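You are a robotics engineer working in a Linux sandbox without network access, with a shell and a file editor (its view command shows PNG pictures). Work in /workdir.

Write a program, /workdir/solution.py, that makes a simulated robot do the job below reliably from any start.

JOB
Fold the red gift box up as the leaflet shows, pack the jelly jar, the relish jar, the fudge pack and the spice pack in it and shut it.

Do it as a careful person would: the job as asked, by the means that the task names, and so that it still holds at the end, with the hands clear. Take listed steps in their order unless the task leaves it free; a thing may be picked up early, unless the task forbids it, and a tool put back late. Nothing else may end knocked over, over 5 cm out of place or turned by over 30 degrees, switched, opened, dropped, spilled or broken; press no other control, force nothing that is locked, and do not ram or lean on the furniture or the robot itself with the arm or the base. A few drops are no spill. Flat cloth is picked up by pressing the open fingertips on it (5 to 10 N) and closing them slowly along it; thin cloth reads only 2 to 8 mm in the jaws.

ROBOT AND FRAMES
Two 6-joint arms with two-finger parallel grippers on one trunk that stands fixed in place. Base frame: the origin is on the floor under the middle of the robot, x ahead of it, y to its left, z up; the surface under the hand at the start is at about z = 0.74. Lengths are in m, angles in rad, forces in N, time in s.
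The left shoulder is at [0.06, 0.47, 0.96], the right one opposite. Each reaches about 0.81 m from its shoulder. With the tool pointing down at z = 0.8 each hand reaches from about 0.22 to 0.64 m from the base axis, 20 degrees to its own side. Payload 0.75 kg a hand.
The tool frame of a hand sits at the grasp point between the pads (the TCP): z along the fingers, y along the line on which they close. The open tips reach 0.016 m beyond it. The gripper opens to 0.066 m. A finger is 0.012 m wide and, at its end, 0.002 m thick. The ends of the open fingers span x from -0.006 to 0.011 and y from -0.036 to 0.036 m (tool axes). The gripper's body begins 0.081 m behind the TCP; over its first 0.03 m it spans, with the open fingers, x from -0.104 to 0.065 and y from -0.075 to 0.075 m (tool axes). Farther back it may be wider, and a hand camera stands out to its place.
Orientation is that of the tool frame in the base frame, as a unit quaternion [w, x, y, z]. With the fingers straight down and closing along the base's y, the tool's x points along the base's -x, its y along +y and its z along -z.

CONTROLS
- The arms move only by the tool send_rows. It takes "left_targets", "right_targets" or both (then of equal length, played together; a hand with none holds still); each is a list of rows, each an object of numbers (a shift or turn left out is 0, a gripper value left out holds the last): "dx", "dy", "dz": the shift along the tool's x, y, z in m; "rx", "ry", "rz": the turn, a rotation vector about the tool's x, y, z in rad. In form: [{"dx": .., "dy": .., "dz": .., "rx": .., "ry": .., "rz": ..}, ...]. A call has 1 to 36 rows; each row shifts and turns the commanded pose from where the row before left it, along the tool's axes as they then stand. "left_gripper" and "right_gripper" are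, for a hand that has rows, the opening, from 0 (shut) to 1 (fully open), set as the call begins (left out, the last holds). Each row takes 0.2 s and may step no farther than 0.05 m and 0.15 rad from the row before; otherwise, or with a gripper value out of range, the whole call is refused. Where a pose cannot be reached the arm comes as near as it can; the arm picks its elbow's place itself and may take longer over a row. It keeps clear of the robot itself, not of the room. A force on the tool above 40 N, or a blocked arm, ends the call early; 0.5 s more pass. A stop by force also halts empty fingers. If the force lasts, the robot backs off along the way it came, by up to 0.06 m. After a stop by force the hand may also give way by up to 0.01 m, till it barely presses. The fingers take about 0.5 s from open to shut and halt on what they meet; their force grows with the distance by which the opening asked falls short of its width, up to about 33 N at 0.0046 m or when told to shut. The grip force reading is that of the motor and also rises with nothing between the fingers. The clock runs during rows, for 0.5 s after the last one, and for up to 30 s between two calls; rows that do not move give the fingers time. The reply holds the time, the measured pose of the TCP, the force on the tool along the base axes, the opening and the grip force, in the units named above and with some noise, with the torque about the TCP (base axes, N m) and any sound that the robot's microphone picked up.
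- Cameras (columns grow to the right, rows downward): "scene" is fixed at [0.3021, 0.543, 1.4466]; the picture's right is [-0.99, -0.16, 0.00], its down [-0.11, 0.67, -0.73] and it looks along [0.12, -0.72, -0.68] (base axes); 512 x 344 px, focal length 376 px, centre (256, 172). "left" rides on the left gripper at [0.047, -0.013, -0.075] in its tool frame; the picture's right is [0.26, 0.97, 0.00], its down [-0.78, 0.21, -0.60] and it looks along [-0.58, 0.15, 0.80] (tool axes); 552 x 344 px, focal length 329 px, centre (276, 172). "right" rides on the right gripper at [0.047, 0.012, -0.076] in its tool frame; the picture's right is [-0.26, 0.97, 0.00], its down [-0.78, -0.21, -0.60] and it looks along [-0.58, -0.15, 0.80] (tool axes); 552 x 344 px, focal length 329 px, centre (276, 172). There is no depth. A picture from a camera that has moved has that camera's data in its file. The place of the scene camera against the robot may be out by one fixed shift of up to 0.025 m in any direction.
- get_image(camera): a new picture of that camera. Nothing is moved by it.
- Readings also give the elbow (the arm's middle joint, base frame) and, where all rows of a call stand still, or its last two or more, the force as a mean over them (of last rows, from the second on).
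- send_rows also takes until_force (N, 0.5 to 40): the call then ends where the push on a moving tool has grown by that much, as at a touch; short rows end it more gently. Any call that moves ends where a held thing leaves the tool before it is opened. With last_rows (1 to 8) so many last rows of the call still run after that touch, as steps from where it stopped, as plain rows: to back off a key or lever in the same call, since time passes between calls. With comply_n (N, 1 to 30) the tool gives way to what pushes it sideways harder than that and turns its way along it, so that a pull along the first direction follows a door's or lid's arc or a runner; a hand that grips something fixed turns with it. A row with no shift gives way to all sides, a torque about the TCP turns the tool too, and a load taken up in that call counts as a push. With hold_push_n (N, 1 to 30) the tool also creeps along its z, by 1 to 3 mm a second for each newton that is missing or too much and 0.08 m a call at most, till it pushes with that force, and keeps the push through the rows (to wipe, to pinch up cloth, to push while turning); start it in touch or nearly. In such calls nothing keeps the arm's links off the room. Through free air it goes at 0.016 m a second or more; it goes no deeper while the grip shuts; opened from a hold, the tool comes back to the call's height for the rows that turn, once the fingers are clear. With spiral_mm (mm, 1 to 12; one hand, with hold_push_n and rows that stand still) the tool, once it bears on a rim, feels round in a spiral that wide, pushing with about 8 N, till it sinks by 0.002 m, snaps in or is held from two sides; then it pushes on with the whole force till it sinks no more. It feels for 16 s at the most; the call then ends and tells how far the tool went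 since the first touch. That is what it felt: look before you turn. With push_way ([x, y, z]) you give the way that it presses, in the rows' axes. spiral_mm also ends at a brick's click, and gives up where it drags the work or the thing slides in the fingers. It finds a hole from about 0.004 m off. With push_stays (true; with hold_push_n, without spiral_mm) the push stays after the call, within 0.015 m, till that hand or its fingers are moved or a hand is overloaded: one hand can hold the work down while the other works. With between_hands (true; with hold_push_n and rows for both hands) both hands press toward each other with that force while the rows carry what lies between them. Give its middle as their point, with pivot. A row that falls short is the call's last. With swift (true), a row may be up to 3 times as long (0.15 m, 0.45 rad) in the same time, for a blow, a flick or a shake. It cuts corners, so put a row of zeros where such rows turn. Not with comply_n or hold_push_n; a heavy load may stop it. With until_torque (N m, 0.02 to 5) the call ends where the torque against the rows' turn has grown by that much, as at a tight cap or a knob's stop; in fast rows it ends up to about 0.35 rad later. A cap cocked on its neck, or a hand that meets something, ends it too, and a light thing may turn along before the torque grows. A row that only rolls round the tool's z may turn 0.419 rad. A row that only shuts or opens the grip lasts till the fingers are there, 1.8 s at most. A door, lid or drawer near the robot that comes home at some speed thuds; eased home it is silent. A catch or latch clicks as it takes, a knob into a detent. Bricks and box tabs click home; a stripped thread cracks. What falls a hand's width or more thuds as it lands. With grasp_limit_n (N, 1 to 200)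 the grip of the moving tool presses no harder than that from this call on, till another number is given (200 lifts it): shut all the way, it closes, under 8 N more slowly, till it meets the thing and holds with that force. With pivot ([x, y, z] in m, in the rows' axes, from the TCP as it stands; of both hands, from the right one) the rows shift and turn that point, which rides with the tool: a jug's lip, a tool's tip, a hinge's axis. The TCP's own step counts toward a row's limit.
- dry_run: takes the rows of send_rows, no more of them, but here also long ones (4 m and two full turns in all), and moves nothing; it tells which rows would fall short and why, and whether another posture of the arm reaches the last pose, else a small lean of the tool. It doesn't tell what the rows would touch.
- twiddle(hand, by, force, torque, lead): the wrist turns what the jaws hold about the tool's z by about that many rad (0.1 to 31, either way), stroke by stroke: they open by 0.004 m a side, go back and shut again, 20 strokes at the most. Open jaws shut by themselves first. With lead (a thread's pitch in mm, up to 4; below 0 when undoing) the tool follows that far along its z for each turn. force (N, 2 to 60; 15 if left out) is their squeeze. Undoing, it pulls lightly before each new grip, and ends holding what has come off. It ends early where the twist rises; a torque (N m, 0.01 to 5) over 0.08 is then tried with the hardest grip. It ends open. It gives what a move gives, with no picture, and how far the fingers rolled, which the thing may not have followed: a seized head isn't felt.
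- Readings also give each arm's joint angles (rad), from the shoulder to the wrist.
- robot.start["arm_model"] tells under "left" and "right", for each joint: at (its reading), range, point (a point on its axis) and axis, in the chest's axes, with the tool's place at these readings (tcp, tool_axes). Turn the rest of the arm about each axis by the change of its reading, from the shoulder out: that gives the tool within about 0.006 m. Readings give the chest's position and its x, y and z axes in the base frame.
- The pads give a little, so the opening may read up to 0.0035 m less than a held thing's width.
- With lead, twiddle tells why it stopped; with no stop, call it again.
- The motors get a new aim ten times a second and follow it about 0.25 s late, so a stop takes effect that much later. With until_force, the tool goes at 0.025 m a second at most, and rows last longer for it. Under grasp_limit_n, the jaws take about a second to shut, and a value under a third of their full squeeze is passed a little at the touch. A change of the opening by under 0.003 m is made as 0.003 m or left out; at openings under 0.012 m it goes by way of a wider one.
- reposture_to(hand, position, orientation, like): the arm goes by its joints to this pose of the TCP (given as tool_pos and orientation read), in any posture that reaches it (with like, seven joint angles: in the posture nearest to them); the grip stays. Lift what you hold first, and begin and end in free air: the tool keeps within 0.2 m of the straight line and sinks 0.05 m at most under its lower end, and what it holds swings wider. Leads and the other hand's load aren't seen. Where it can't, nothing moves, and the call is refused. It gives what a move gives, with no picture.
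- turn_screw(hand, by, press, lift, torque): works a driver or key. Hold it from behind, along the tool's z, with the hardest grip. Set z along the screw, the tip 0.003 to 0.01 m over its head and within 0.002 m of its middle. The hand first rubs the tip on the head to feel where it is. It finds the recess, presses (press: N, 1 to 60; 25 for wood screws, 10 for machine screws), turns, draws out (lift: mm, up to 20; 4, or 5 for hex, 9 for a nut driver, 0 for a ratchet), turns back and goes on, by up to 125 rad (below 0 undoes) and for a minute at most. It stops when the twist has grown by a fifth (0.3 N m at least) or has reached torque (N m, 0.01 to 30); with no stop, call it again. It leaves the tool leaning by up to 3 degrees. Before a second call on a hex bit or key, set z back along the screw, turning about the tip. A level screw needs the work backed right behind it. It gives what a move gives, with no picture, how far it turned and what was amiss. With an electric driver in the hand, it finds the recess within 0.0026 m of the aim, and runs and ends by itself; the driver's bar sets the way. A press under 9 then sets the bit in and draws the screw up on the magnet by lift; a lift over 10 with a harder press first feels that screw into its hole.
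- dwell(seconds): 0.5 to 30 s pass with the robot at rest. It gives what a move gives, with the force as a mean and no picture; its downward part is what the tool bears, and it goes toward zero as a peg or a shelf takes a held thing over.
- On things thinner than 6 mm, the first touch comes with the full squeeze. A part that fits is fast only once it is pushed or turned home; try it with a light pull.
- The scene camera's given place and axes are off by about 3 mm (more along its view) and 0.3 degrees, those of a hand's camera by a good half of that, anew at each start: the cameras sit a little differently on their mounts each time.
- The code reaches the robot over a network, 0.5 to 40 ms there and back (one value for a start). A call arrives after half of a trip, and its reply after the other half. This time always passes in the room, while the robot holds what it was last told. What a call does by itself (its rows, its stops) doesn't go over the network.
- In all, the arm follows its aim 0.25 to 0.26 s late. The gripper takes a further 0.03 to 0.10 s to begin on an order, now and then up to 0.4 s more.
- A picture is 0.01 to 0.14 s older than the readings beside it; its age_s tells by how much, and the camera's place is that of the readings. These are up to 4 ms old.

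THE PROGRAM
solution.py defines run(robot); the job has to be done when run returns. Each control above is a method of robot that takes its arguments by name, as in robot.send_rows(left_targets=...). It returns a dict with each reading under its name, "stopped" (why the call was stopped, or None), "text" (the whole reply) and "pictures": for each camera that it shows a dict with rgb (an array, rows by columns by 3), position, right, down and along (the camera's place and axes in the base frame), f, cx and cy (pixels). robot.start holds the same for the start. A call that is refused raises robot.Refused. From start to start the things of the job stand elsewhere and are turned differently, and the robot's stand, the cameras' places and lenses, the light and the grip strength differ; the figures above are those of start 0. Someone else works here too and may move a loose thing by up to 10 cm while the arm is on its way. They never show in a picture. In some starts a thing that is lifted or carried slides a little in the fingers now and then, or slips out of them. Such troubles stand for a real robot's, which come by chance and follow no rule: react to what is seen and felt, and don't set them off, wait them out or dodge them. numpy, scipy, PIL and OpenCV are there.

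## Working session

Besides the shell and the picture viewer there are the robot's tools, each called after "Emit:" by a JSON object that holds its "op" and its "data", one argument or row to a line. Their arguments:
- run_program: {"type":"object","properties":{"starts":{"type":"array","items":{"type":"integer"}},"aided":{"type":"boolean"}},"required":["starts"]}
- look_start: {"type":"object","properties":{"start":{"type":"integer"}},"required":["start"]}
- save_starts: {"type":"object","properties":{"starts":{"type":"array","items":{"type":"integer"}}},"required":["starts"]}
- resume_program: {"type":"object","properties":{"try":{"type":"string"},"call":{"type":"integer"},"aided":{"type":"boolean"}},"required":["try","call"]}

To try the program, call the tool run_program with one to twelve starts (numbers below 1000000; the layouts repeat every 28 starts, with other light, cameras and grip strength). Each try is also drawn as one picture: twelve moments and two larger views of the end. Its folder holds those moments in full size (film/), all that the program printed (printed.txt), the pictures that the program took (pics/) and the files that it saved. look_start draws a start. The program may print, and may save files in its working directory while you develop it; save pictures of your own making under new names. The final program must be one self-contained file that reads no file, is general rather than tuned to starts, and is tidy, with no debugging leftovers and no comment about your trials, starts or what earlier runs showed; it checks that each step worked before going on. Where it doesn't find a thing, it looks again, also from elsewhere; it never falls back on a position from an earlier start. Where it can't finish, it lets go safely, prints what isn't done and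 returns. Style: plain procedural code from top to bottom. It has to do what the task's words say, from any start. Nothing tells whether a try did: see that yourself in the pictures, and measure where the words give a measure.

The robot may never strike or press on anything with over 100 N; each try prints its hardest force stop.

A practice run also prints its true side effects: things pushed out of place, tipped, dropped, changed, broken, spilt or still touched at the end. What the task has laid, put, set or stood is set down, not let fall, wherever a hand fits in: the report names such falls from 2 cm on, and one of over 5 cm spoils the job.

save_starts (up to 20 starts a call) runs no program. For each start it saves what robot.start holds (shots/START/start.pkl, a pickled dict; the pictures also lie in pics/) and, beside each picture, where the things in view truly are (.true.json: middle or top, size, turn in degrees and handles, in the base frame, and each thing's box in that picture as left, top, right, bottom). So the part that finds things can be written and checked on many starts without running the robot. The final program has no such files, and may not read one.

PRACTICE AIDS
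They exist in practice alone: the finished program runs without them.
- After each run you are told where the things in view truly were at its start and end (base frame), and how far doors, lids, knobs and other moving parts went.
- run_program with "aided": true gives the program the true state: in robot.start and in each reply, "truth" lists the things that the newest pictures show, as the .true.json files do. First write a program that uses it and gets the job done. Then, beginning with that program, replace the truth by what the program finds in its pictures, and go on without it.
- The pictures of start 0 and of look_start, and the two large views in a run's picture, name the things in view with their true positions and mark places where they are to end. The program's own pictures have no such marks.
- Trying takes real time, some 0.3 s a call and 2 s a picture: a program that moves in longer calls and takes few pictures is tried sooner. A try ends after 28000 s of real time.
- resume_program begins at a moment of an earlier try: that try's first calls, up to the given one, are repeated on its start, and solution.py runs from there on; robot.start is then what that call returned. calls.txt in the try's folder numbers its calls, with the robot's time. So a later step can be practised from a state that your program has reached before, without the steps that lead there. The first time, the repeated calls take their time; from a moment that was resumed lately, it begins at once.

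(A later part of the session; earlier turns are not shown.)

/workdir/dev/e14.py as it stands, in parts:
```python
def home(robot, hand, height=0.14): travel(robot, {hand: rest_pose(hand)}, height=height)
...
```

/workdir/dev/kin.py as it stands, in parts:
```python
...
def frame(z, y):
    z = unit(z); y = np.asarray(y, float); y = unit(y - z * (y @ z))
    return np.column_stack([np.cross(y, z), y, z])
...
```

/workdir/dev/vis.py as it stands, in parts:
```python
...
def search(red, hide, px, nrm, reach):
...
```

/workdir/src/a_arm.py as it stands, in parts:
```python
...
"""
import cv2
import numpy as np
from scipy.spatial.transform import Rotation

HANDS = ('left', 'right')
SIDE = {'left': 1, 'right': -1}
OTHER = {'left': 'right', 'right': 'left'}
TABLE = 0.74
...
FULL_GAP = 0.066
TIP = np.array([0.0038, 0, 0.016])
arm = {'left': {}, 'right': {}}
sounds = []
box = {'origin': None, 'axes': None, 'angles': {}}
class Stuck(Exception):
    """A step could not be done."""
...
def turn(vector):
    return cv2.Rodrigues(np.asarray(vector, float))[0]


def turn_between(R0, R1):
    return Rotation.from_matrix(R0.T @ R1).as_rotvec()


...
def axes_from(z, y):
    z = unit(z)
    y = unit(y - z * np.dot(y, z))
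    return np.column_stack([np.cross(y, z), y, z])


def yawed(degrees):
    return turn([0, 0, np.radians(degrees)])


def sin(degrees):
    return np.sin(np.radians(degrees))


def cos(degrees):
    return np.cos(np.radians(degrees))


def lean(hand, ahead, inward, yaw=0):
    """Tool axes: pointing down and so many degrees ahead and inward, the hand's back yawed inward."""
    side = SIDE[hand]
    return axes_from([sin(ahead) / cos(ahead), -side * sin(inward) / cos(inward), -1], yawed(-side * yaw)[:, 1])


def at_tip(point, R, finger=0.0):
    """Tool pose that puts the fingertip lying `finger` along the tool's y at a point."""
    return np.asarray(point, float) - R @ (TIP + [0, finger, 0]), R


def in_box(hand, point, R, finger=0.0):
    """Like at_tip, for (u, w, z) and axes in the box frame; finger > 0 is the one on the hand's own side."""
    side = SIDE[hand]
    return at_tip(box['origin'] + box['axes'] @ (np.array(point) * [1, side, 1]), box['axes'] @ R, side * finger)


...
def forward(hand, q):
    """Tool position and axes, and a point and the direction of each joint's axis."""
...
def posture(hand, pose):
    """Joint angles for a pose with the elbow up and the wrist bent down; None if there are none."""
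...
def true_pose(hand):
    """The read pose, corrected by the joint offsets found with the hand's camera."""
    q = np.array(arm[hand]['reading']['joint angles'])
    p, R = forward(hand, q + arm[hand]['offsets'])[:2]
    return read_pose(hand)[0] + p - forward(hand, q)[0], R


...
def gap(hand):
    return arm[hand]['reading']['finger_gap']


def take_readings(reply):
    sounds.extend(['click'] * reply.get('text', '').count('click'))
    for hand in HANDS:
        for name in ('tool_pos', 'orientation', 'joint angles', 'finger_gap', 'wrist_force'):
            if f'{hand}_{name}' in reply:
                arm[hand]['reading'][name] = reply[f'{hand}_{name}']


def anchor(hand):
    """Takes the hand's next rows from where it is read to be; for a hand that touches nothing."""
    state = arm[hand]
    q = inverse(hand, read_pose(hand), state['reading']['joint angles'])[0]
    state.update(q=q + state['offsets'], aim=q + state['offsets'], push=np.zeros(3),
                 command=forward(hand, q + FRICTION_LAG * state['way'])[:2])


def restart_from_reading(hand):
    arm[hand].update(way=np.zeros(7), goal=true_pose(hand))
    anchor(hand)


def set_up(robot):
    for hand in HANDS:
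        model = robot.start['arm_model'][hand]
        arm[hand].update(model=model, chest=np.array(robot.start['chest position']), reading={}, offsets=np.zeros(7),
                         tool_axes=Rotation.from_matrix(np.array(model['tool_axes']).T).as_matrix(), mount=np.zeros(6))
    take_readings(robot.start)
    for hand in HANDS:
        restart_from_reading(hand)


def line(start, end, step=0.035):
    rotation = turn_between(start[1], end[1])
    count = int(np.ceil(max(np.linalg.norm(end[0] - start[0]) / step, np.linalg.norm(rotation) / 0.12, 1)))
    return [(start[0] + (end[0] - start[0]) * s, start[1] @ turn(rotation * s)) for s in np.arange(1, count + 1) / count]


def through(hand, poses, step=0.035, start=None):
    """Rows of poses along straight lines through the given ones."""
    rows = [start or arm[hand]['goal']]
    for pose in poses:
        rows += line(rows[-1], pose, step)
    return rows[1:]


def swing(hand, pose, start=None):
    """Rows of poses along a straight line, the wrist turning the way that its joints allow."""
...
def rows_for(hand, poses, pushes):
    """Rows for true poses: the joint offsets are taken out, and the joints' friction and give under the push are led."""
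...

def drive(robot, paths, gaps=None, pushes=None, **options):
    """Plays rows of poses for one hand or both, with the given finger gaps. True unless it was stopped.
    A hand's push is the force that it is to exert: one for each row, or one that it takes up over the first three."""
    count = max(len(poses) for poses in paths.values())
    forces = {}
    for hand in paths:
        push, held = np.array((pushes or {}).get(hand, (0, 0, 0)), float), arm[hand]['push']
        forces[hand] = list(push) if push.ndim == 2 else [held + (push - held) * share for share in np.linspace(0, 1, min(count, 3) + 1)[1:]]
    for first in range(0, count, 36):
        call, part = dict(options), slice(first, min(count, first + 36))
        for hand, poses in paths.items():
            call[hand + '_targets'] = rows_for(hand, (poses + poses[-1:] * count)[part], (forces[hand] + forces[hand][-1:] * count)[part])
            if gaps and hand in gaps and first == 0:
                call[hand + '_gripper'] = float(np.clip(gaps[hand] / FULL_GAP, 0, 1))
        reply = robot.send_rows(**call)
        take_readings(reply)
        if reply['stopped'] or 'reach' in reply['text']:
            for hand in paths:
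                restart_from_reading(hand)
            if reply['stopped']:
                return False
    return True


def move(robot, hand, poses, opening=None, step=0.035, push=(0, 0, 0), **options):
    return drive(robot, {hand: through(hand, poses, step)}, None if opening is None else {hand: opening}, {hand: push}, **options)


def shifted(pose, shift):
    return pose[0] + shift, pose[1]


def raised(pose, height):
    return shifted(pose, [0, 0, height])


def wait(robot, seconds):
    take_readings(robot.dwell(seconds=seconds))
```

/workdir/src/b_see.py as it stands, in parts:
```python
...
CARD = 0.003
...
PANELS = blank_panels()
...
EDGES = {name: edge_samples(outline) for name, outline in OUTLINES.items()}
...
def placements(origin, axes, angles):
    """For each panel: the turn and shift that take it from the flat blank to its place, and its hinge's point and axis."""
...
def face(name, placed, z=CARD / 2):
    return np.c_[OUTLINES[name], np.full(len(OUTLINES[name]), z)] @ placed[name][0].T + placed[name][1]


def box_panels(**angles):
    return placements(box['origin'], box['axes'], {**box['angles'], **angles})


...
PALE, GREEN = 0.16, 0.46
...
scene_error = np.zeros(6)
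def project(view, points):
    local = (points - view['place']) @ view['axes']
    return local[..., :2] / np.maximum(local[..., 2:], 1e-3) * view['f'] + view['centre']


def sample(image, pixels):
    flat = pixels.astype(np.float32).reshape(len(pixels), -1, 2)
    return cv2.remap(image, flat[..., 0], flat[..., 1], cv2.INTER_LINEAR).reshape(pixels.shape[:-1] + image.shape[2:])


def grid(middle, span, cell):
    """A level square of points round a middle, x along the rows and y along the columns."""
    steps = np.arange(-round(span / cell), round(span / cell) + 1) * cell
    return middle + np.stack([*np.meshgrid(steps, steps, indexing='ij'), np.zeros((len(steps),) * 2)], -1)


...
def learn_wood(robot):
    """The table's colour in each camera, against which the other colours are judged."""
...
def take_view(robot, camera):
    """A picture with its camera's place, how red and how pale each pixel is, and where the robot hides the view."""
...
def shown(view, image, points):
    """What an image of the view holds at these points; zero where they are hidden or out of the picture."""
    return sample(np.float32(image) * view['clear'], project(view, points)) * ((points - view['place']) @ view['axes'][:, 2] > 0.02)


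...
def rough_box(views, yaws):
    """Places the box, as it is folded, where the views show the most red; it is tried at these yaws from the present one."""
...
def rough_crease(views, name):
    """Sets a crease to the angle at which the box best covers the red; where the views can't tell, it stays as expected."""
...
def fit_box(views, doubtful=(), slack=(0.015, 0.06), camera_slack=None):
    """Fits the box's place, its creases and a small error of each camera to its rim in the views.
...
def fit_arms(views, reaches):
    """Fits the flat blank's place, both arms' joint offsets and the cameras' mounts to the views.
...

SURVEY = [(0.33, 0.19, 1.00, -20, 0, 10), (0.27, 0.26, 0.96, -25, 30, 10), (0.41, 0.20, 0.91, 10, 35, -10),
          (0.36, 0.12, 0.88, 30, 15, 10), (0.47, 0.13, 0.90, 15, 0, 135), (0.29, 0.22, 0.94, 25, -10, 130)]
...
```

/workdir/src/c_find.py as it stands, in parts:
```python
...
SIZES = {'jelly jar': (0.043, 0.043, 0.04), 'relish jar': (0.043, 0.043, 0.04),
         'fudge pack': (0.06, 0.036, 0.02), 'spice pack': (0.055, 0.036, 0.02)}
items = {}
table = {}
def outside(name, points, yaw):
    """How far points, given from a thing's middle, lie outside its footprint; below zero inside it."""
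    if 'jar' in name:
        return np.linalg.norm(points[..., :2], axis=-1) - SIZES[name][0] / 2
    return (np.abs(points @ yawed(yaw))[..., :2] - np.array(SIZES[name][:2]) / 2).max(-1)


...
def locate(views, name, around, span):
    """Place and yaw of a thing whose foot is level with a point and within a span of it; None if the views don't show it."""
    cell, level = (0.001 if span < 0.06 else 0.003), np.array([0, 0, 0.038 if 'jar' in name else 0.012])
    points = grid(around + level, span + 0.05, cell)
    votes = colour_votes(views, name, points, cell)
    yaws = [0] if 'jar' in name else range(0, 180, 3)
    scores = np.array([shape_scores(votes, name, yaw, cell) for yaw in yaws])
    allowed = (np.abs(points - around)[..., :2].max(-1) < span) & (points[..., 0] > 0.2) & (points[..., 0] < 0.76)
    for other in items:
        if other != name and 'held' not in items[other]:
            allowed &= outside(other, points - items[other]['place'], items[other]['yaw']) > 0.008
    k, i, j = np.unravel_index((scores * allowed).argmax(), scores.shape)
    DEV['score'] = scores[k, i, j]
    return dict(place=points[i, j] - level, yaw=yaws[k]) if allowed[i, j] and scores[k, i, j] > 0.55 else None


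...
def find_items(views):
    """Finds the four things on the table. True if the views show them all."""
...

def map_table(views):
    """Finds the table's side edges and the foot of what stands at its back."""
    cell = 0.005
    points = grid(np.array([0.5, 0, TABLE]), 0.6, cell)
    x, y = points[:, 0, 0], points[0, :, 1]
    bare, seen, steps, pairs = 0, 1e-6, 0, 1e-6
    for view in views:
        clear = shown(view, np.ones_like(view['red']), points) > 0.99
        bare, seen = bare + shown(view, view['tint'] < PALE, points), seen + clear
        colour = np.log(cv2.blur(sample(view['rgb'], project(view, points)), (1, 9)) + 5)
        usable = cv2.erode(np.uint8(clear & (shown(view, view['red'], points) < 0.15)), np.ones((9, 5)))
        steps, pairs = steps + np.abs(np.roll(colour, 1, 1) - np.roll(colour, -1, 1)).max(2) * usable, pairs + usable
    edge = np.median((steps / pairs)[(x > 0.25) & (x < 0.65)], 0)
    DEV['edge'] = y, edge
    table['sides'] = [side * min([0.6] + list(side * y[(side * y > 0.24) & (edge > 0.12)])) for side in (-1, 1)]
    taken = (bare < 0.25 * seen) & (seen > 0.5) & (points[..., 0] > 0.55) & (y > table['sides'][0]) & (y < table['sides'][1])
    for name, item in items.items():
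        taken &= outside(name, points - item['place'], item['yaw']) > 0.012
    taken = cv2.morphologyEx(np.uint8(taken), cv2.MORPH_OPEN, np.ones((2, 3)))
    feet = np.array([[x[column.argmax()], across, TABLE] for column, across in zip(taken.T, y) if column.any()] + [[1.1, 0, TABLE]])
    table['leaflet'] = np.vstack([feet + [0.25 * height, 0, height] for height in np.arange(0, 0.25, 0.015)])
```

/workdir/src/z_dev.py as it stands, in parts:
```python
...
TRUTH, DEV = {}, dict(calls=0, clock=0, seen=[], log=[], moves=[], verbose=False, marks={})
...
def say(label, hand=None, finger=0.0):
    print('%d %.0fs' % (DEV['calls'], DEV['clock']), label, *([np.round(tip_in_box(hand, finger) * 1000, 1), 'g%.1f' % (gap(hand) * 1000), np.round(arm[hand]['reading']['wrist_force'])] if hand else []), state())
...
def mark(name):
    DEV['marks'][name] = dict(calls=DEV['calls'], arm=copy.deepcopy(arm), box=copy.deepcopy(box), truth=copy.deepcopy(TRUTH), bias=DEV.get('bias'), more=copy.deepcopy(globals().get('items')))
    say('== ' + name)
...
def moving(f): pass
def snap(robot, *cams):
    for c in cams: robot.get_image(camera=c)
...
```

```bash
cd /workdir; python3 - <<'E'
s=open('src/a_arm.py').read()
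s=s.replace('import cv2\n','import re\n\nimport cv2\n')
i=s.index('def drive('); j=s.index('def move(')
s=s[:i]+'''def drive(robot, paths, gaps=None, pushes=None, carrying=False, **options):
    """Plays rows of poses for one hand or both, with the given finger gaps. True unless it was stopped.
    A hand's push is the force that it is to exert: one for each row, or one that it takes up over the first three."""
    count = max(len(poses) for poses in paths.values())
    forces = {}
    for hand in paths:
        push, held = np.array((pushes or {}).get(hand, (0, 0, 0)), float), arm[hand]['push']
        forces[hand] = list(push) if push.ndim == 2 else [held + (push - held) * share for share in np.linspace(0, 1, min(count, 3) + 1)[1:]]
    first, stops = 0, 0
    while first < count:
        call, part = dict(options), slice(first, min(count, first + 36))
        for hand, poses in paths.items():
            call[hand + '_targets'] = rows_for(hand, (poses + poses[-1:] * count)[part], (forces[hand] + forces[hand][-1:] * count)[part])
            if gaps and hand in gaps:
                call[hand + '_gripper'] = float(np.clip(gaps[hand] / FULL_GAP, 0, 1))
        reply = robot.send_rows(**call)
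        take_readings(reply)
        if reply['stopped'] or 'reach' in reply['text']:
            for hand in paths:
                restart_from_reading(hand)
        card_slid_off = re.search(r'row (\\d+).*left the tool', reply['stopped'] or '')
        if card_slid_off and not carrying and stops < 3:
            first, stops = first + int(card_slid_off[1]) - 1, stops + 1
        elif reply['stopped']:
            return False
        else:
            first = part.stop
    return True


'''+s[j:]
s=s.replace("def set_up(robot):\n","def set_up(robot):\n    items.clear()\n") if 0 else s
open('src/a_arm.py','w').write(s)

s=open('src/b_see.py').read()
s=s[:s.index('SURVEY = [')].rstrip()+'\n'
open('src/b_see.py','w').write(s)

s=open('src/c_find.py').read()
i=s.index('def map_table')
s=s[:i]+'''def map_table(views):
    """Finds how far the table reaches to each side, and the foot of the leaflet at its back."""
    points = grid(np.array([0.5, 0, TABLE]), 0.6, 0.005)
    x, y = points[:, 0, 0], points[0, :, 1]
    bare, seen, steps, pairs = 0, 1e-6, 0, 1e-6
    for view in views:
        clear = shown(view, np.ones_like(view['red']), points) > 0.99
        bare, seen = bare + shown(view, view['tint'] < PALE, points), seen + clear
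        if view['camera'] in HANDS:
            colour = np.log(cv2.blur(sample(view['rgb'], project(view, points)), (1, 9)) + 5)
            usable = cv2.erode(np.uint8(clear & (shown(view, view['red'], points) < 0.15)), np.ones((9, 5)))
            steps, pairs = steps + np.abs(np.roll(colour, 2, 1) - np.roll(colour, -2, 1)).max(2) * usable, pairs + usable
    edge = np.median(np.where(pairs > 0.5, steps / pairs, 1)[(x > 0.48) & (x < 0.66)], 0)
    DEV['edge'] = y, edge  #dev
    for hand, side in SIDE.items():
        used = max([0.235] + [side * item['place'][1] for item in items.values()])
        table[hand] = used, min([0.5] + list(side * y[(side * y > used + 0.025) & (edge > 0.13)]))
    taken = (bare < 0.25 * seen) & (seen > 0.5) & (points[..., 0] > 0.55) & (y > -table['right'][1]) & (y < table['left'][1])
    for name, item in items.items():
        taken &= outside(name, points - item['place'], item['yaw']) > 0.015
    taken = cv2.morphologyEx(np.uint8(taken), cv2.MORPH_OPEN, np.ones((2, 3)))
    feet = np.array([[x[column.argmax()], across, TABLE] for column, across in zip(taken.T, y) if column.any()] + [[1.1, 0, TABLE]])
    table['leaflet'] = np.vstack([feet + [0.25 * height, 0, height] for height in np.arange(0, 0.25, 0.015)])


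# ---------------------------------------------------------------- looking

SURVEY = [(0.33, 0.19, 1.00, -20, 0, 10), (0.27, 0.26, 0.96, -25, 30, 10), (0.41, 0.20, 0.91, 10, 35, -10), (0.36, 0.12, 0.88, 30, 15, 10),
          (0.47, 0.13, 0.90, 15, 0, 135), (0.29, 0.22, 0.94, 25, -10, 130), (0.37, 0.30, 0.97, 15, -5, 5)]
LOOKOUTS = [(0.30, 0.27, 0.92, 5, 5, 45), (0.33, 0.30, 1.00, 5, 10, 25), (0.40, 0.32, 0.97, 20, -5, 5), (0.29, 0.30, 0.98, -20, 10, 30)]


def lookout(hand, x, w, z, *angles):
    return np.array([x, SIDE[hand] * w, z]), lean(hand, *angles)


def rest_pose(hand):
    return lookout(hand, *LOOKOUTS[0])


def views_from(robot, places, hands=HANDS):
    views = []
    for place in places:
        travel(robot, {hand: lookout(hand, *place) for hand in hands}, dict.fromkeys(hands, FULL_GAP), 0.14)
        views += [take_view(robot, hand) for hand in hands]
    return views


def survey(robot):
    """Finds the blank and, with it as a target, where the hands and the cameras truly are; then all the rest."""
    learn_wood(robot)
    views = views_from(robot, SURVEY)
    for more in (LOOKOUTS, None):
        box.update(origin=np.array([0.3, 0, TABLE]), axes=np.eye(3), angles={})
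        rough_box(views[:4], range(-60, 61, 2))
        fit_arms(views[:4], (40, 40, 25, 12))
        if fit_arms(views, (40, 25, 12, 8, 5, 4, 3)) > 0.55:
            break
        if not more:
            raise Stuck('the flat box is not to be found')
        views = views_from(robot, SURVEY[:2] + more + SURVEY[2:])
    for hand in HANDS:
        anchor(hand)
        arm[hand]['goal'] = true_pose(hand)
    scene, blank = take_view(robot, 'scene'), dict(box)
    scene_error[:] = fit_box([scene], slack=(1e-5, 1e-5), camera_slack=(0.015, 0.005))[1]
    box.update(blank)
    if not find_items(views + [scene]) and not find_items(views_from(robot, LOOKOUTS) + [take_view(robot, 'scene')]):
        raise Stuck('not all four things are to be found')
    map_table(views + [scene])


def measure(views, doubtful):
    """Fits the box to the views, the doubtful creases at any angle. Gives the share of its rim that fits."""
    share = fit_box(views)[0]
    for name in doubtful:
        rough_crease(views, name)
    return fit_box(views, doubtful)[0] if doubtful else share


def look(robot, hands, *doubtful):
    """Follows the box with the scene camera and those of the given hands. Gives the creases' angles."""
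    measure([take_view(robot, camera) for camera in ('scene', *hands)], doubtful)
    return box['angles']


def find_box(robot, *doubtful):
    """Finds the box, wherever it has got to, with both hands out of the way. Gives the creases' angles."""
    expected = dict(box, angles=dict(box['angles']))
    for place in LOOKOUTS:
        views = views_from(robot, [place]) + [take_view(robot, 'scene')]
        for afresh in (False, True):
            box.update(expected, angles=dict(expected['angles']))
            if afresh:
                rough_box(views, range(-42, 43, 3))
            if measure([dict(view) for view in views], doubtful) > 0.55:
                return box['angles']
    raise Stuck('the box is not to be found in the shape that it should have')
'''
s=s.replace("    DEV['score'] = scores[k, i, j]\n","    DEV['score'] = scores[k, i, j]  #dev\n").replace(" and 'held' not in items[other]","")
open('src/c_find.py','w').write(s)
E
cat > src/d_fold.py <<'E'


# ---------------------------------------------------------------- basic moves

FLAT_PLACE, WORK_PLACE = np.array([0.28, 0.0, TABLE]), np.array([0.42, 0.0, TABLE])
DOWN = np.array([0, 0, -1.0])
SETTING = 12


def travel(robot, poses, gaps=None, height=0.10):
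    """Takes one hand or both up, across and down to their poses, touching nothing."""
    def clear(pose):
        return raised(pose, max(0, TABLE + height - pose[0][2]))
    low = {hand: through(hand, [clear(arm[hand]['goal'])], 0.025) for hand in poses if arm[hand]['goal'][0][2] < TABLE + height - 0.005}
    if low:
        drive(robot, low)
    if not drive(robot, {hand: swing(hand, clear(pose)) + line(clear(pose), pose, 0.025) + [pose] for hand, pose in poses.items()}, gaps):
        raise Stuck('a hand met something on its way')
    for hand in poses:
        anchor(hand)


def go_home(robot, hand, height=0.14):
    travel(robot, {hand: rest_pose(hand)}, {hand: FULL_GAP}, height)


def let_go(robot, hand, distance, opening=0.04):
    """Eases off, opens the fingers and draws back along them."""
    pose = arm[hand]['goal']
    move(robot, hand, [pose] * 2)
    move(robot, hand, [pose, pose, drawn_back(pose, distance)], opening, grasp_limit_n=200)
    anchor(hand)


def press(robot, poses, gaps=None, height=0.10, force=16):
    """Sets the fingertips of one hand or both on the card and presses down."""
    travel(robot, {hand: raised(pose, 0.01) for hand, pose in poses.items()}, gaps, height)
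    paths = {hand: line(raised(pose, 0.01), pose, 0.005) + [pose] * 3 for hand, pose in poses.items()}
    drive(robot, paths, None, {hand: [DOWN * force * share for share in (0, 0, 0.4, 0.8, 1)] for hand in poses})
    for _ in range(3):
        lacks = {hand: force + 5 - arm[hand]['reading']['wrist_force'][2] for hand in poses}
        paths = {hand: [arm[hand]['goal']] * 3 for hand in poses if abs(lacks[hand]) > 6}
        if not paths:
            break
        drive(robot, paths, None, {hand: arm[hand]['push'] + DOWN * 0.7 * lacks[hand] for hand in paths})


def bearing(hand, point):
    """Direction in degrees and distance of a point, or of many, from the hand's shoulder."""
    away = (point - forward(hand, arm[hand]['q'])[2][0])[..., :2]
    return np.degrees(np.arctan2(away[..., 1], away[..., 0])), np.linalg.norm(away, axis=-1)


def fingertips_on(hand, point):
    """The pose with the shut fingertips at a point, leaning away from the shoulder the more the farther off it is."""
    heading, distance = bearing(hand, point)
    return at_tip(point, yawed(heading) @ lean(hand, np.interp(distance, [0.42, 0.7], [5, 33]), 0))


def box_way(hand, vector):
    return box['axes'] @ (np.array(vector) * [1, SIDE[hand], 1])


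def box_yaw():
    return np.degrees(turn_between(np.eye(3), box['axes'])[2])


def on_blank(hand):
    """The pose that presses on the flat back wall or, where that is too far off, on the side flap."""
    point = box['origin'] + box_way(hand, [0.11, 0.095, CARD])
    return fingertips_on(hand, point if bearing(hand, point)[1] < 0.65 else box['origin'] + box_way(hand, [0.04, 0.19, CARD]))


def on_side_flap(hand):
    """The pose with both open fingertips on the hand's flat side flap."""
    return in_box(hand, (0.0, 0.185, CARD), lean(hand, 0, 22, 90))


def drag(robot, place, flat):
    """Slides the box square to a place under the pressed fingertips of both hands."""
    start, yaw = box['origin'], box_yaw()
    count = int(np.ceil(max(np.linalg.norm(place - start) / 0.012, abs(yaw) / 3, 3)))
    paths, pushes = {}, {}
    for hand in HANDS:
        p, R = arm[hand]['goal']
        tip, paths[hand] = p + R @ TIP, []
        for share in np.arange(1, count + 1) / count:
            point = start + (place - start) * share + yawed(-share * yaw) @ (tip - start)
            paths[hand].append(fingertips_on(hand, point) if flat else at_tip(point, yawed(-share * yaw) @ R))
        pushes[hand] = arm[hand]['push'] + 5 * (point - tip) / max(np.linalg.norm(point - tip), 0.02)
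    if drive(robot, paths, None, pushes):
        box.update(origin=place, axes=np.eye(3))
    drive(robot, {hand: through(hand, [arm[hand]['goal']] * 2 + [raised(arm[hand]['goal'], 0.02)], 0.01) for hand in HANDS})


def square_up(robot, place, flat):
    """Brings the box, flat or with its back wall up, to a place where both hands can work on it."""
    for _ in range(5):
        if np.linalg.norm(box['origin'] - place) < 0.012 and abs(box_yaw()) < 4:
            return
        origin = box['origin']
        press(robot, {hand: on_blank(hand) if flat else on_side_flap(hand) for hand in HANDS}, dict.fromkeys(HANDS, 0 if flat else FULL_GAP), force=14)
        if measure([take_view(robot, 'scene')], ()) > 0.4 and np.linalg.norm(box['origin'] - origin) < 0.012 or _ > 1:
            drag(robot, place, flat)
        find_box(robot)
        say('  dragged')  #dev
    raise Stuck('the box does not slide to its place')


def arc(hinge, way, radius, angle):
    """A point of a flap that lay flat from its hinge in a direction (u, w), now folded up by an angle."""
    return np.array([*(np.array(hinge) + np.array(way) * radius * cos(angle)), CARD / 2 + radius * sin(angle)])


def prise(robot, hand, hinge, way, length, R, angle, force):
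    """Lifts a flat flap by pressing a fingertip against its edge, while the other hand holds the box."""
    def tip(radius, a):
        return in_box(hand, arc(hinge, way, radius, a) - [0, 0, CARD / 2], R, FULL_GAP / 2)

    def inward(a):
        return box_way(hand, arc(hinge, way, 0, a) - arc(hinge, way, 1, a))
    holder = OTHER[hand]
    hold, weight = [arm[holder]['goal']], arm[holder]['push']
    travel(robot, {hand: raised(tip(length + 0.008, 0), 0.012)}, {hand: FULL_GAP}, 0.07)
    look(robot, [hand])
    move(robot, hand, [tip(length + 0.008, 0)] * 2, step=0.006, push=DOWN * 4)
    drive(robot, {hand: through(hand, [tip(length, 0)] * 3, 0.003), holder: hold}, None,
          {hand: DOWN * 7 + (force + 2) * inward(0), holder: weight - 0.7 * force * inward(0)})
    say('  butt', hand, 0.033)  #dev
    angles = np.linspace(4, angle, int(angle / 6) + 1)
    pushes = [force * np.interp(a, [30, 70], [1, 0]) * inward(a) for a in angles]
    drive(robot, {hand: [tip(length - np.interp(a, [50, 85], [0, 0.008]), a) for a in angles], holder: hold}, None,
          {hand: pushes, holder: [weight - 0.7 * push * [1, 1, 0] for push in pushes]})
    snap(robot, hand); say('  up', hand, 0.033)  #dev
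    away = [tip(length + 0.004, angle * 0.65), tip(length + 0.022, angle * 0.45)]
    drive(robot, {hand: through(hand, away, 0.012), holder: hold}, None, {holder: weight})
    anchor(hand)


def pinch(robot, hand, pose):
    """Moves in and shuts the fingers on a panel. True if it is between them."""
    move(robot, hand, [pose], step=0.015)
    move(robot, hand, [pose] * 3, 0, grasp_limit_n=200)
    say('  pinch', hand)  #dev
    return 0.0008 < gap(hand) < 0.006


def take_hold(robot, hand, grip, distance, opening, height):
    """Pinches a standing panel at the pose that a function gives, coming from a distance along the fingers."""
    for _ in range(3):
        travel(robot, {hand: drawn_back(grip(), distance)}, {hand: opening}, height)
        if pinch(robot, hand, grip()):
            return
        let_go(robot, hand, distance, opening)
        look(robot, [hand], 'front', 'back')
    raise Stuck(f'the {hand} hand gets no hold of the box')


# ---------------------------------------------------------------- the front and back walls

def ear_grip(hand, wall, ear, inset=0.022, ahead=0.0):
    """The pose that holds the hand's back ear with the creases at these angles and the box so far ahead."""
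    side, name = SIDE[hand], hand + ' back ear'
    R, shift = placements(box['origin'] + [ahead, 0, 0], box['axes'], {'back': wall, name: ear})[name][:2]
    return at_tip(R @ [0.105, side * (0.095 + inset), CARD / 2] + shift, R @ axes_from([-sin(33), -side * cos(33), 0], [0, 0, side]))


def take_back_ear(robot, hand):
    """Lifts an ear of the flat back wall and pinches it."""
    other, name = OTHER[hand], hand + ' back ear'
    press(robot, {other: in_box(other, (0.085, 0.085, CARD), lean(other, 10, 20))}, {other: 0}, force=18)
    for _ in range(5):
        if box['angles'][name] < 35:
            prise(robot, hand, (0.09, 0.095), (0, 1), 0.0595, lean(hand, 0, 14), 100, 10)
            box['angles'][name] = 48
        before = ear_grip(hand, 0, 48, 0.075)
        drive(robot, {hand: swing(hand, raised(before, 0.03)) + line(raised(before, 0.03), before, 0.015)}, {hand: 0.034})
        anchor(hand)
        if look(robot, [hand], name)[name] >= 35:
            move(robot, hand, [ear_grip(hand, 0, 48, 0.035)], step=0.012)
            move(robot, hand, [ear_grip(hand, 0, 48, 0.03), ear_grip(hand, 0, 48)], 0.016, step=0.005)
            if pinch(robot, hand, arm[hand]['goal']):
                go_home(robot, other, 0.1)
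                return
            let_go(robot, hand, 0.06)
    raise Stuck('the back wall cannot be lifted')


def fold_back_wall(robot, hand):
    """Bends the back wall past upright by its ear, so that it springs back to upright. The box slides ahead meanwhile."""
    take_back_ear(robot, hand)
    walls, ears, aheads, over = [0, 30, 60, 90, 120, 150], [48, 43, 28, 6, -16, -33], [0, 0, 0.01, 0.04, 0.08, 0.08], 146
    moving(lambda s: {'back': over * s})  #dev
    move(robot, hand, [raised(ear_grip(hand, a, np.interp(a, walls, ears), ahead=np.interp(a, walls, aheads)), 0.002) for a in np.linspace(0, over, 26)[1:]])
    box['origin'] = box['origin'] + [0.08, 0, 0]
    wait(robot, SETTING)
    snap(robot, 'scene'); say('  held', hand)  #dev
    moving(lambda s: {'back': over + (88 - over) * s})  #dev
    move(robot, hand, [raised(ear_grip(hand, a, np.interp(a, walls, ears)), 0.002) for a in np.linspace(over, 88, 10)[1:]])
    box['angles'] = {'back': 79, hand + ' back ear': 6}
    let_go(robot, hand, 0.06)
    if find_box(robot, 'back')['back'] < 60:
        raise Stuck('the back wall does not stay up')


def lift_front(robot, hand):
    """Lifts the front wall's edge far enough for a finger to get under it."""
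    other = OTHER[hand]
    press(robot, {other: in_box(other, (-0.005, 0.025, CARD), lean(other, 5, 40, 200))}, {other: 0}, 0.13, 17)
    for w in (0.03, 0.02, 0.04, 0.03, 0.05, 0.02):
        prise(robot, hand, (-0.064, w), (-1, 0), 0.065, yawed(-5 * SIDE[hand]) @ lean(hand, 14, 0, -90), 55, 9)
        box['angles']['front'] = 12
        if look(robot, [hand], 'front')['front'] > 13:
            return
    raise Stuck('the front wall cannot be lifted')


def bend_front(robot, hand):
    """Bends the lifted front wall past upright, so that it springs back to upright."""
    other, over = OTHER[hand], 146
    press(robot, {other: on_side_flap(other)}, {other: FULL_GAP}, 0.12, 19)
    poses, angles = [], np.r_[4, 4, np.linspace(10, over, 20)]
    for a, radius in zip(angles, np.r_[0.074, 0.064, np.interp(angles[2:], [10, 90], [0.058, 0.053])]):
        s = np.clip((a - 40) / 100, 0, 1)
        point = arc((-0.064, 0.03 - 0.035 * s), (-1, 0), radius, a)
        poses.append(in_box(hand, point, lean(hand, 14 + 10 * s, 0, -83 + 12 * s), 0.022))
    move(robot, hand, poses[:1], 0.044, step=0.012)
    moving(lambda s: dict(box['angles'], front=max(26, 15 + (over - 15) * s)))  #dev
    move(robot, hand, poses)
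    wait(robot, SETTING)
    snap(robot, hand); say('  over', hand, 0.022)  #dev
    box['angles']['front'] = 83
    move(robot, hand, poses[:10:-2] + [raised(poses[10], 0.04)])
    anchor(hand)


def fold_front_wall(robot, hand):
    for _ in range(3):
        if box['angles']['front'] < 13:
            lift_front(robot, hand)
        bend_front(robot, hand)
        if find_box(robot, 'front')['front'] > 68:
            return
    raise Stuck('the front wall does not stay up')


# ---------------------------------------------------------------- the ears

def front_grip(hand):
    R, shift = box_panels(front=85)['front'][:2]
    return at_tip(R @ [-0.102, SIDE[hand] * 0.047, CARD / 2] + shift, R @ axes_from([cos(30), -SIDE[hand] * sin(30), 0], [0, 0, -SIDE[hand]]))


def hold_front(robot, hand):
    """Pinches the front wall from above and presses it down, which holds the box for the other hand."""
    take_hold(robot, hand, lambda: front_grip(hand), 0.05, 0.04, 0.13)
    move(robot, hand, [arm[hand]['goal']] * 3, push=DOWN * 10)


def sweep(robot, hand, poses, approach, height):
    """Pushes a flap round with the shut fingers, holds it until the crease has set and draws back."""
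    travel(robot, {hand: approach}, {hand: 0}, height)
    move(robot, hand, poses[:1], step=0.02)
    move(robot, hand, poses)
    wait(robot, SETTING)
    snap(robot, 'scene'); say('  over', hand)  #dev
    back = poses[::-2][:4]
    move(robot, hand, back + [drawn_back(back[-1], 0.06)])


def fold_ear(robot, hand, end):
    way, poses = 1 if end == 'back' else -1, []
    hinge = way * (0.064 + 0.026 * cos(box['angles'][end]))
    for a in np.linspace(-25, 143, 17):
        point = (hinge - way * 0.047 * sin(a), 0.095 + 0.047 * cos(a), 0.027)
        if end == 'back':
            poses.append(in_box(hand, point, lean(hand, np.interp(a, [40, 110], [5, 14]), 51, np.interp(a, [30, 120], [190, 165]))))
        else:
            poses.append(in_box(hand, point, lean(hand, 0, 22, -80)))
    box['angles'][f'{hand} {end} ear'] = 90
    sweep(robot, hand, poses, drawn_back(poses[0], 0.05), 0.13)


def fold_ears(robot, hand):
    """Folds in both ears on the hand's side, while the other hand holds the box."""
    hold_front(robot, OTHER[hand])
    look(robot, [hand])
    ends = ['back', 'front']
    for _ in range(3):
        for end in ends:
            fold_ear(robot, hand, end)
        travel(robot, {hand: in_box(hand, (-0.01, 0.17, 0.13), lean(hand, 0, 10, 90))}, {hand: FULL_GAP}, 0.13)
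        angles = look(robot, [hand], hand + ' back ear', hand + ' front ear')
        ends = [end for end in ('back', 'front') if angles[f'{hand} {end} ear'] < 55]
        if not ends:
            return
    raise Stuck(f'the {hand} ears do not stay in')


# ---------------------------------------------------------------- the side walls

def back_grip(hand, angle):
    R, shift = box_panels(back=angle)['back'][:2]
    return at_tip(R @ [0.141, SIDE[hand] * 0.068, CARD / 2] + shift, R @ axes_from([-sin(18), -SIDE[hand] * cos(18), 0], [0, 0, -SIDE[hand]]))


def hold_back(robot, hand):
    """Pinches the lid's lower corner from the side, presses it down and sets the back wall upright."""
    take_hold(robot, hand, lambda: back_grip(hand, box['angles']['back']), 0.10, 0.05, 0.13)
    move(robot, hand, [arm[hand]['goal']] * 2 + [back_grip(hand, a) for a in np.linspace(box['angles']['back'], 90, 4)], push=DOWN * 9)
    box['angles']['back'] = 90


def astride(hand, w, z, tilt, opening=FULL_GAP):
    """The pose with the fingers closing across the side wall and the outer fingertip at (w, z)."""
    ahead = np.interp(tilt, [30, 50], [14, 4])
    return in_box(hand, (-0.026, w, z), turn([0, np.radians(-ahead), 0]) @ lean(hand, 0, tilt), opening / 2)


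def lift_side(robot, hand):
    """Lifts the side flap's edge far enough for a finger to get under it."""
    for u in (-0.04, -0.03, -0.045, -0.035, -0.04):
        prise(robot, hand, (u, 0.1667), (0, 1), 0.0668, lean(hand, 0, 14), 60, 9)
        box['angles'].update({hand + ' top': 3, hand + ' inner': 7})
        look(robot, [hand], hand + ' inner')
        if face(hand + ' inner', box_panels())[:, 2].max() > TABLE + 0.011:
            return
    raise Stuck(f'the {hand} side flap cannot be lifted')


def push_outer(robot, hand):
    """Slides the lower finger under the lifted flap and pushes the outer wall upright, from where it springs half back."""
    def under(radius, angle, tilt):
        return astride(hand, 0.0998 + radius * cos(angle), radius * sin(angle), tilt)
    travel(robot, {hand: astride(hand, 0.262, 0.006, 55)}, {hand: FULL_GAP}, 0.06)
    move(robot, hand, [astride(hand, 0.21, 0.005, 55), under(0.085, 4, 55)], step=0.012)
    move(robot, hand, [under(*point) for point in ((0.07, 11, 55), (0.056, 26, 55), (0.052, 45, 48), (0.05, 68, 38), (0.048, 87, 30))],
         step=0.01, push=box_way(hand, [0, -2, 0]))
    wait(robot, SETTING / 2)
    snap(robot, 'scene'); say('  up', hand, 0.033)  #dev
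    move(robot, hand, [under(0.05, 68, 38), under(0.055, 38, 52), astride(hand, 0.20, 0.022, 55), astride(hand, 0.245, 0.022, 55)], step=0.015)
    anchor(hand)
    box['angles'].update({hand + ' outer': 30, hand + ' top': 0, hand + ' inner': 5})


def raise_side(robot, hand):
    for _ in range(3):
        lift_side(robot, hand)
        push_outer(robot, hand)
        if look(robot, [hand], hand + ' outer', hand + ' inner')[hand + ' outer'] > 15:
            return
    raise Stuck(f'the {hand} side wall cannot be raised')


def roll_side(robot, hand):
    """Folds the inner wall over with the upper finger while the lower one takes the outer wall, and slides both down
    until the tabs click home. The hand keeps its hold of the wall."""
    def over(outer, inner, radius, tilt, opening):
        top = outer + 0.3 * (inner - outer)
        w = 0.0983 + 0.0649 * cos(outer) + 0.0068 * cos(top) + radius * cos(inner) + CARD / 2 * sin(inner)
        z = CARD / 2 + 0.0649 * sin(outer) + 0.0068 * sin(top) + radius * sin(inner) - CARD / 2 * cos(inner)
        return astride(hand, w + opening * cos(tilt), z - opening * sin(tilt), tilt, opening)
    nudging = box_way(hand, [0, -1, 0])
    move(robot, hand, [over(22, 34, 0.075, 46, FULL_GAP)], FULL_GAP, 0.015)
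    for stage in ([(26, 38, 0.056, 46), (42, 58, 0.056, 45), (60, 80, 0.057, 42), (72, 98, 0.057, 38)],
                  [(80, 122, 0.057, 35), (85, 145, 0.056, 35)], [(87, 165, 0.053, 32), (88, 182, 0.05, 30)]):
        move(robot, hand, [over(*point, FULL_GAP) for point in stage], step=0.008, push=nudging)
        snap(robot, 'scene'); say('  over', hand, -0.033)  #dev
    for inner, tilt, opening in ((202, 20, 0.053), (225, 8, 0.039), (248, 0, 0.024)):
        free = move(robot, hand, [over(88, inner, 0.049, tilt, opening)], opening, step=0.008, push=nudging)
        snap(robot, 'scene'); say('  down %d' % inner, hand, -opening / 2)  #dev
        if not free or arm[hand]['reading']['wrist_force'][2] > 22:
            raise Stuck(f'the {hand} inner wall is caught on its way down')
    wide, high, low = (astride(hand, 0.0953 + opening / 2, z, 0, opening) for z, opening in ((0.013, 0.026), (0.014, 0.009), (0.005, 0.009)))
    sounds.clear()
    for _ in range(4):
        move(robot, hand, [wide] * 4, 0.026, push=DOWN * 5)
        move(robot, hand, [high] * 4, 0, grasp_limit_n=200)
        say('  pinched', hand)  #dev
        move(robot, hand, [high] * 3, 0, grasp_limit_n=5)
        move(robot, hand, [low] * 3, step=0.003, push=DOWN * 10)
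        move(robot, hand, [low] * 3, 0, push=DOWN * 10, grasp_limit_n=200)
        snap(robot, hand); say('  slid', hand)  #dev
        if 'click' in sounds:
            box['angles'].update({hand + ' outer': 90, hand + ' top': 80, hand + ' inner': 100}, back=91)
            return
    raise Stuck(f'the tabs of the {hand} wall do not click home')


def fold_tray(robot):
    """Steps 2 to 5 of the leaflet."""
    find_box(robot)
    square_up(robot, FLAT_PLACE, True)
    fold_back_wall(robot, 'left')
    mark('back')  #dev
    square_up(robot, WORK_PLACE, False)
    mark('work')  #dev
    fold_front_wall(robot, 'right')
    mark('front')  #dev
    fold_ears(robot, 'left')
    let_go(robot, 'right', 0.06)
    find_box(robot)
    mark('lears')  #dev
    fold_ears(robot, 'right')
    mark('rears')  #dev
    raise_side(robot, 'right')
    mark('router')  #dev
    let_go(robot, 'left', 0.06)
    go_home(robot, 'left')
    look(robot, HANDS, 'back')
    hold_back(robot, 'left')
    look(robot, ['right'])
    mark('held')  #dev
    roll_side(robot, 'right')
    mark('right')  #dev
    let_go(robot, 'left', 0.11)
    go_home(robot, 'left')
    look(robot, ['left'])
    raise_side(robot, 'left')
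    mark('louter')  #dev
    roll_side(robot, 'left')
    for hand in HANDS:
        let_go(robot, hand, 0.085)
    box['angles']['front'] = 89
    angles = find_box(robot, 'left outer', 'right outer')
    if min(angles['left outer'], angles['right outer']) < 80:
        raise Stuck('a side wall has come open again')
E
cat >> src/a_arm.py <<'E'


def drawn_back(pose, distance):
    return shifted(pose, -distance * pose[1][:, 2])
E
cat > src/e_items.py <<'E'


# ---------------------------------------------------------------- handling the jars and packs

PAD = np.array([0.0038, 0, 0.008])
SLOTS = {'jelly jar': (0.031, 0.031), 'relish jar': (0.031, -0.031), 'fudge pack': (-0.024, 0.029), 'spice pack': (-0.024, -0.029)}


def hand_for(name):
    return min(HANDS, key=lambda hand: bearing(hand, items[name]['place'])[1] - 0.08 * SIDE[hand] * np.sign(SLOTS[name][1]))


def item_grip(name, place, heading, tilt, back):
    """The pose that holds a thing standing at a place. The tool leans along the heading; its back is turned by `back`."""
    R = yawed(heading) @ lean('left', tilt, 0, back)
    return place + [0, 0, 0.022 if 'jar' in name else 0.013] - R @ PAD, R


def opening_for(name):
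    return min(FULL_GAP, SIZES[name][1] + 0.022)


def box_points(placed):
    return np.vstack([EDGES[name][:, :3] @ placed[name][0].T + placed[name][1] for name in PANELS])


def obstacles(name):
    """Points on all that a hand with this thing must keep clear of."""
    card = box_points(box_panels())
    points = [table['leaflet'], card[card[:, 2] > TABLE + 0.02]]
    for other, item in items.items():
        if other != name:
            top = grid(np.array([0, 0, SIZES[other][2]]), 0.036, 0.006)
            points.append(item['place'] + top[outside(other, top, item['yaw']) < 0.002])
    return np.vstack(points)


def clearance(pose, opening, points):
    """Roughly how far the fingers and the gripper's body are from the nearest of some points."""
    x, y, z = ((points - pose[0]) @ pose[1]).T
    back = TIP[2] - z
    parts = ([-back, back - 0.1, np.abs(x - 0.002) - 0.007 - 0.33 * back, np.abs(y) - opening / 2 - 0.002 - np.minimum(0.4 * back, 0.026)],
             [0.09 - back, np.abs(x) - 0.036, np.abs(y) - 0.078],
             [0.09 - back, back - 0.12, np.abs(x - 0.048) - 0.018, np.abs(y) - 0.028],
             [0.112 - back, back - 0.17, np.abs(x + 0.07) - 0.04, np.abs(y) - 0.025])
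    return min(np.max(part, 0).min() for part in parts)


def grip_merit(hand, name, place, heading, tilt, back, points):
    """The room round a grip, up to what is enough; None if it is out of reach."""
    pose = item_grip(name, place, heading, tilt, back)
    if any(posture(hand, other) is None for other in (raised(pose, 0.09), drawn_back(pose, -0.01))):
        return None
    return min([0.015] + [clearance(raised(pose, height), opening_for(name), points) for height in (0, 0.04, 0.08)])


def best_grip(hand, name, place, yaw, tilts, back):
    """(merit, heading, tilt) of the best grip of a thing at a place; None if there is none. With no yaw, any heading will do."""
    points, straight, found = obstacles(name), bearing(hand, place)[0] + SIDE[hand] * (30 if back else 0), []
    if yaw is None:
        headings = [straight + SIDE[hand] * more for more in (0, 20, -20, 40, -40, 60, 80)]
    else:
        headings = [straight + (yaw - straight + 90) % 180 - 90 + more for more in ((0, 180) if back else (0, 12, -12))]
    for tilt in tilts:
        for heading in headings:
            merit = grip_merit(hand, name, place, heading, tilt, back, points)
            if merit is not None:
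                found.append((merit - 0.0002 * len(found), heading, tilt))
                if merit > 0.012:
                    return found[-1]
    return max(found, default=None)


def grip_in_place(hand, name, tilts, back):
    return best_grip(hand, name, items[name]['place'], None if 'jar' in name else items[name]['yaw'], tilts, back)


def seek_item(robot, name):
    """Finds a thing that is not where it was thought to be, looking from one place after another."""
    views = []
    for place in LOOKOUTS:
        views += views_from(robot, [place]) + [take_view(robot, 'scene')]
        found = locate(views, name, np.array([0.48, 0, TABLE]), 0.55)
        say('  sought %s %s' % (name, found and found['place']))  #dev
        if found:
            items[name] = found
            return
    raise Stuck(f'the {name} is not to be found')


def see_item(robot, hand, name, around, span=0.035):
    return locate([take_view(robot, hand)], name, around, span)


def by_side(robot, hand, pose, opening):
    """Takes the empty hand to a pose over the table; past a standing box it keeps to its own side."""
    if box['angles']['back'] > 45:
        travel(robot, {hand: (np.array([0.38, SIDE[hand] * 0.28, TABLE + 0.14]), pose[1])}, {hand: opening}, 0.14)
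    travel(robot, {hand: pose}, {hand: opening}, 0.11)


def holds(hand, name):
    return abs(gap(hand) - SIZES[name][1]) < 0.012


def pick(robot, hand, name, heading, tilt, back):
    """Looks at the thing from close above and takes it. True if it is in the hand; else its place is found anew."""
    item = items[name]
    above = raised(item_grip(name, item['place'], heading, tilt, back), 0.06)
    by_side(robot, hand, above, opening_for(name))
    seen = see_item(robot, hand, name, item['place'])
    if seen:
        items[name], twist = seen, 0 if 'jar' in name else (seen['yaw'] - item['yaw'] + 90) % 180 - 90
        if np.linalg.norm(seen['place'] - item['place']) > 0.015 or abs(twist) > 12:
            return False
        grip = item_grip(name, seen['place'], heading + twist, tilt, back)
        move(robot, hand, [raised(grip, 0.04), grip, grip], step=0.012)
        if true_pose(hand)[0][2] < grip[0][2] + 0.008:
            move(robot, hand, [grip] * 5, 0, grasp_limit_n=18)
            say('  took ' + name, hand)  #dev
            if holds(hand, name):
                return True
        move(robot, hand, [grip] * 2 + [above], FULL_GAP, grasp_limit_n=200)
    go_back(robot, hand)
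    seek_item(robot, name)
    return False


def go_back(robot, hand):
    """Takes the hand from over the table back to its own side."""
    pose = arm[hand]['goal']
    travel(robot, {hand: (np.array([0.38, SIDE[hand] * 0.28, TABLE + 0.14]), pose[1])}, height=0.14)


def carry(robot, hand, name, poses):
    return drive(robot, {hand: poses}, carrying=True) and holds(hand, name)


def set_down(robot, hand, name, pose, height):
    """Lowers the held thing until it stands, lets it go and rises."""
    move(robot, hand, [raised(pose, 0.012)], step=0.015)
    move(robot, hand, [pose, pose], step=0.004)
    say('  down', hand)  #dev
    pose = arm[hand]['goal']
    move(robot, hand, [pose] * 3, SIZES[name][1] + 0.008, grasp_limit_n=200)
    move(robot, hand, [raised(pose, height)], step=0.015)
    anchor(hand)


def recover(robot, hand, name):
    """After a carry that was stopped: puts down what is still held, and finds the thing again."""
    if holds(hand, name):
        p, R = arm[hand]['goal']
        set_down(robot, hand, name, (np.array([p[0], p[1], TABLE + 0.03]), R), 0.09)
    move(robot, hand, [arm[hand]['goal']], FULL_GAP, grasp_limit_n=200)
    go_back(robot, hand)
    seek_item(robot, name)


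def draw_nearer(robot, hand, name):
    """Slides a thing that can't be gripped where it lies toward the shoulder, under the pressed fingertips."""
    top = items[name]['place'] + [0, 0, SIZES[name][2]]
    pull = -0.06 * yawed(bearing(hand, top)[0])[:, 0]
    by_side(robot, hand, raised(fingertips_on(hand, top), 0.04), 0)
    move(robot, hand, [fingertips_on(hand, top)] * 3, step=0.008, push=DOWN * 4)
    move(robot, hand, [fingertips_on(hand, top + pull)] * 2, step=0.008, push=DOWN * 5)
    move(robot, hand, [raised(arm[hand]['goal'], 0.07)], FULL_GAP, 0.015)
    say('  drew ' + name, hand)  #dev
    go_back(robot, hand)
    seek_item(robot, name)


def shift_item(robot, hand, name, spot):
    """Stands a thing on another spot of the table, or at least gets nearer to doing so."""
    for tilt in (5, 12, 19, 26, 33):
        start, end = grip_in_place(hand, name, [tilt], 0), best_grip(hand, name, spot, None, [tilt], 0)
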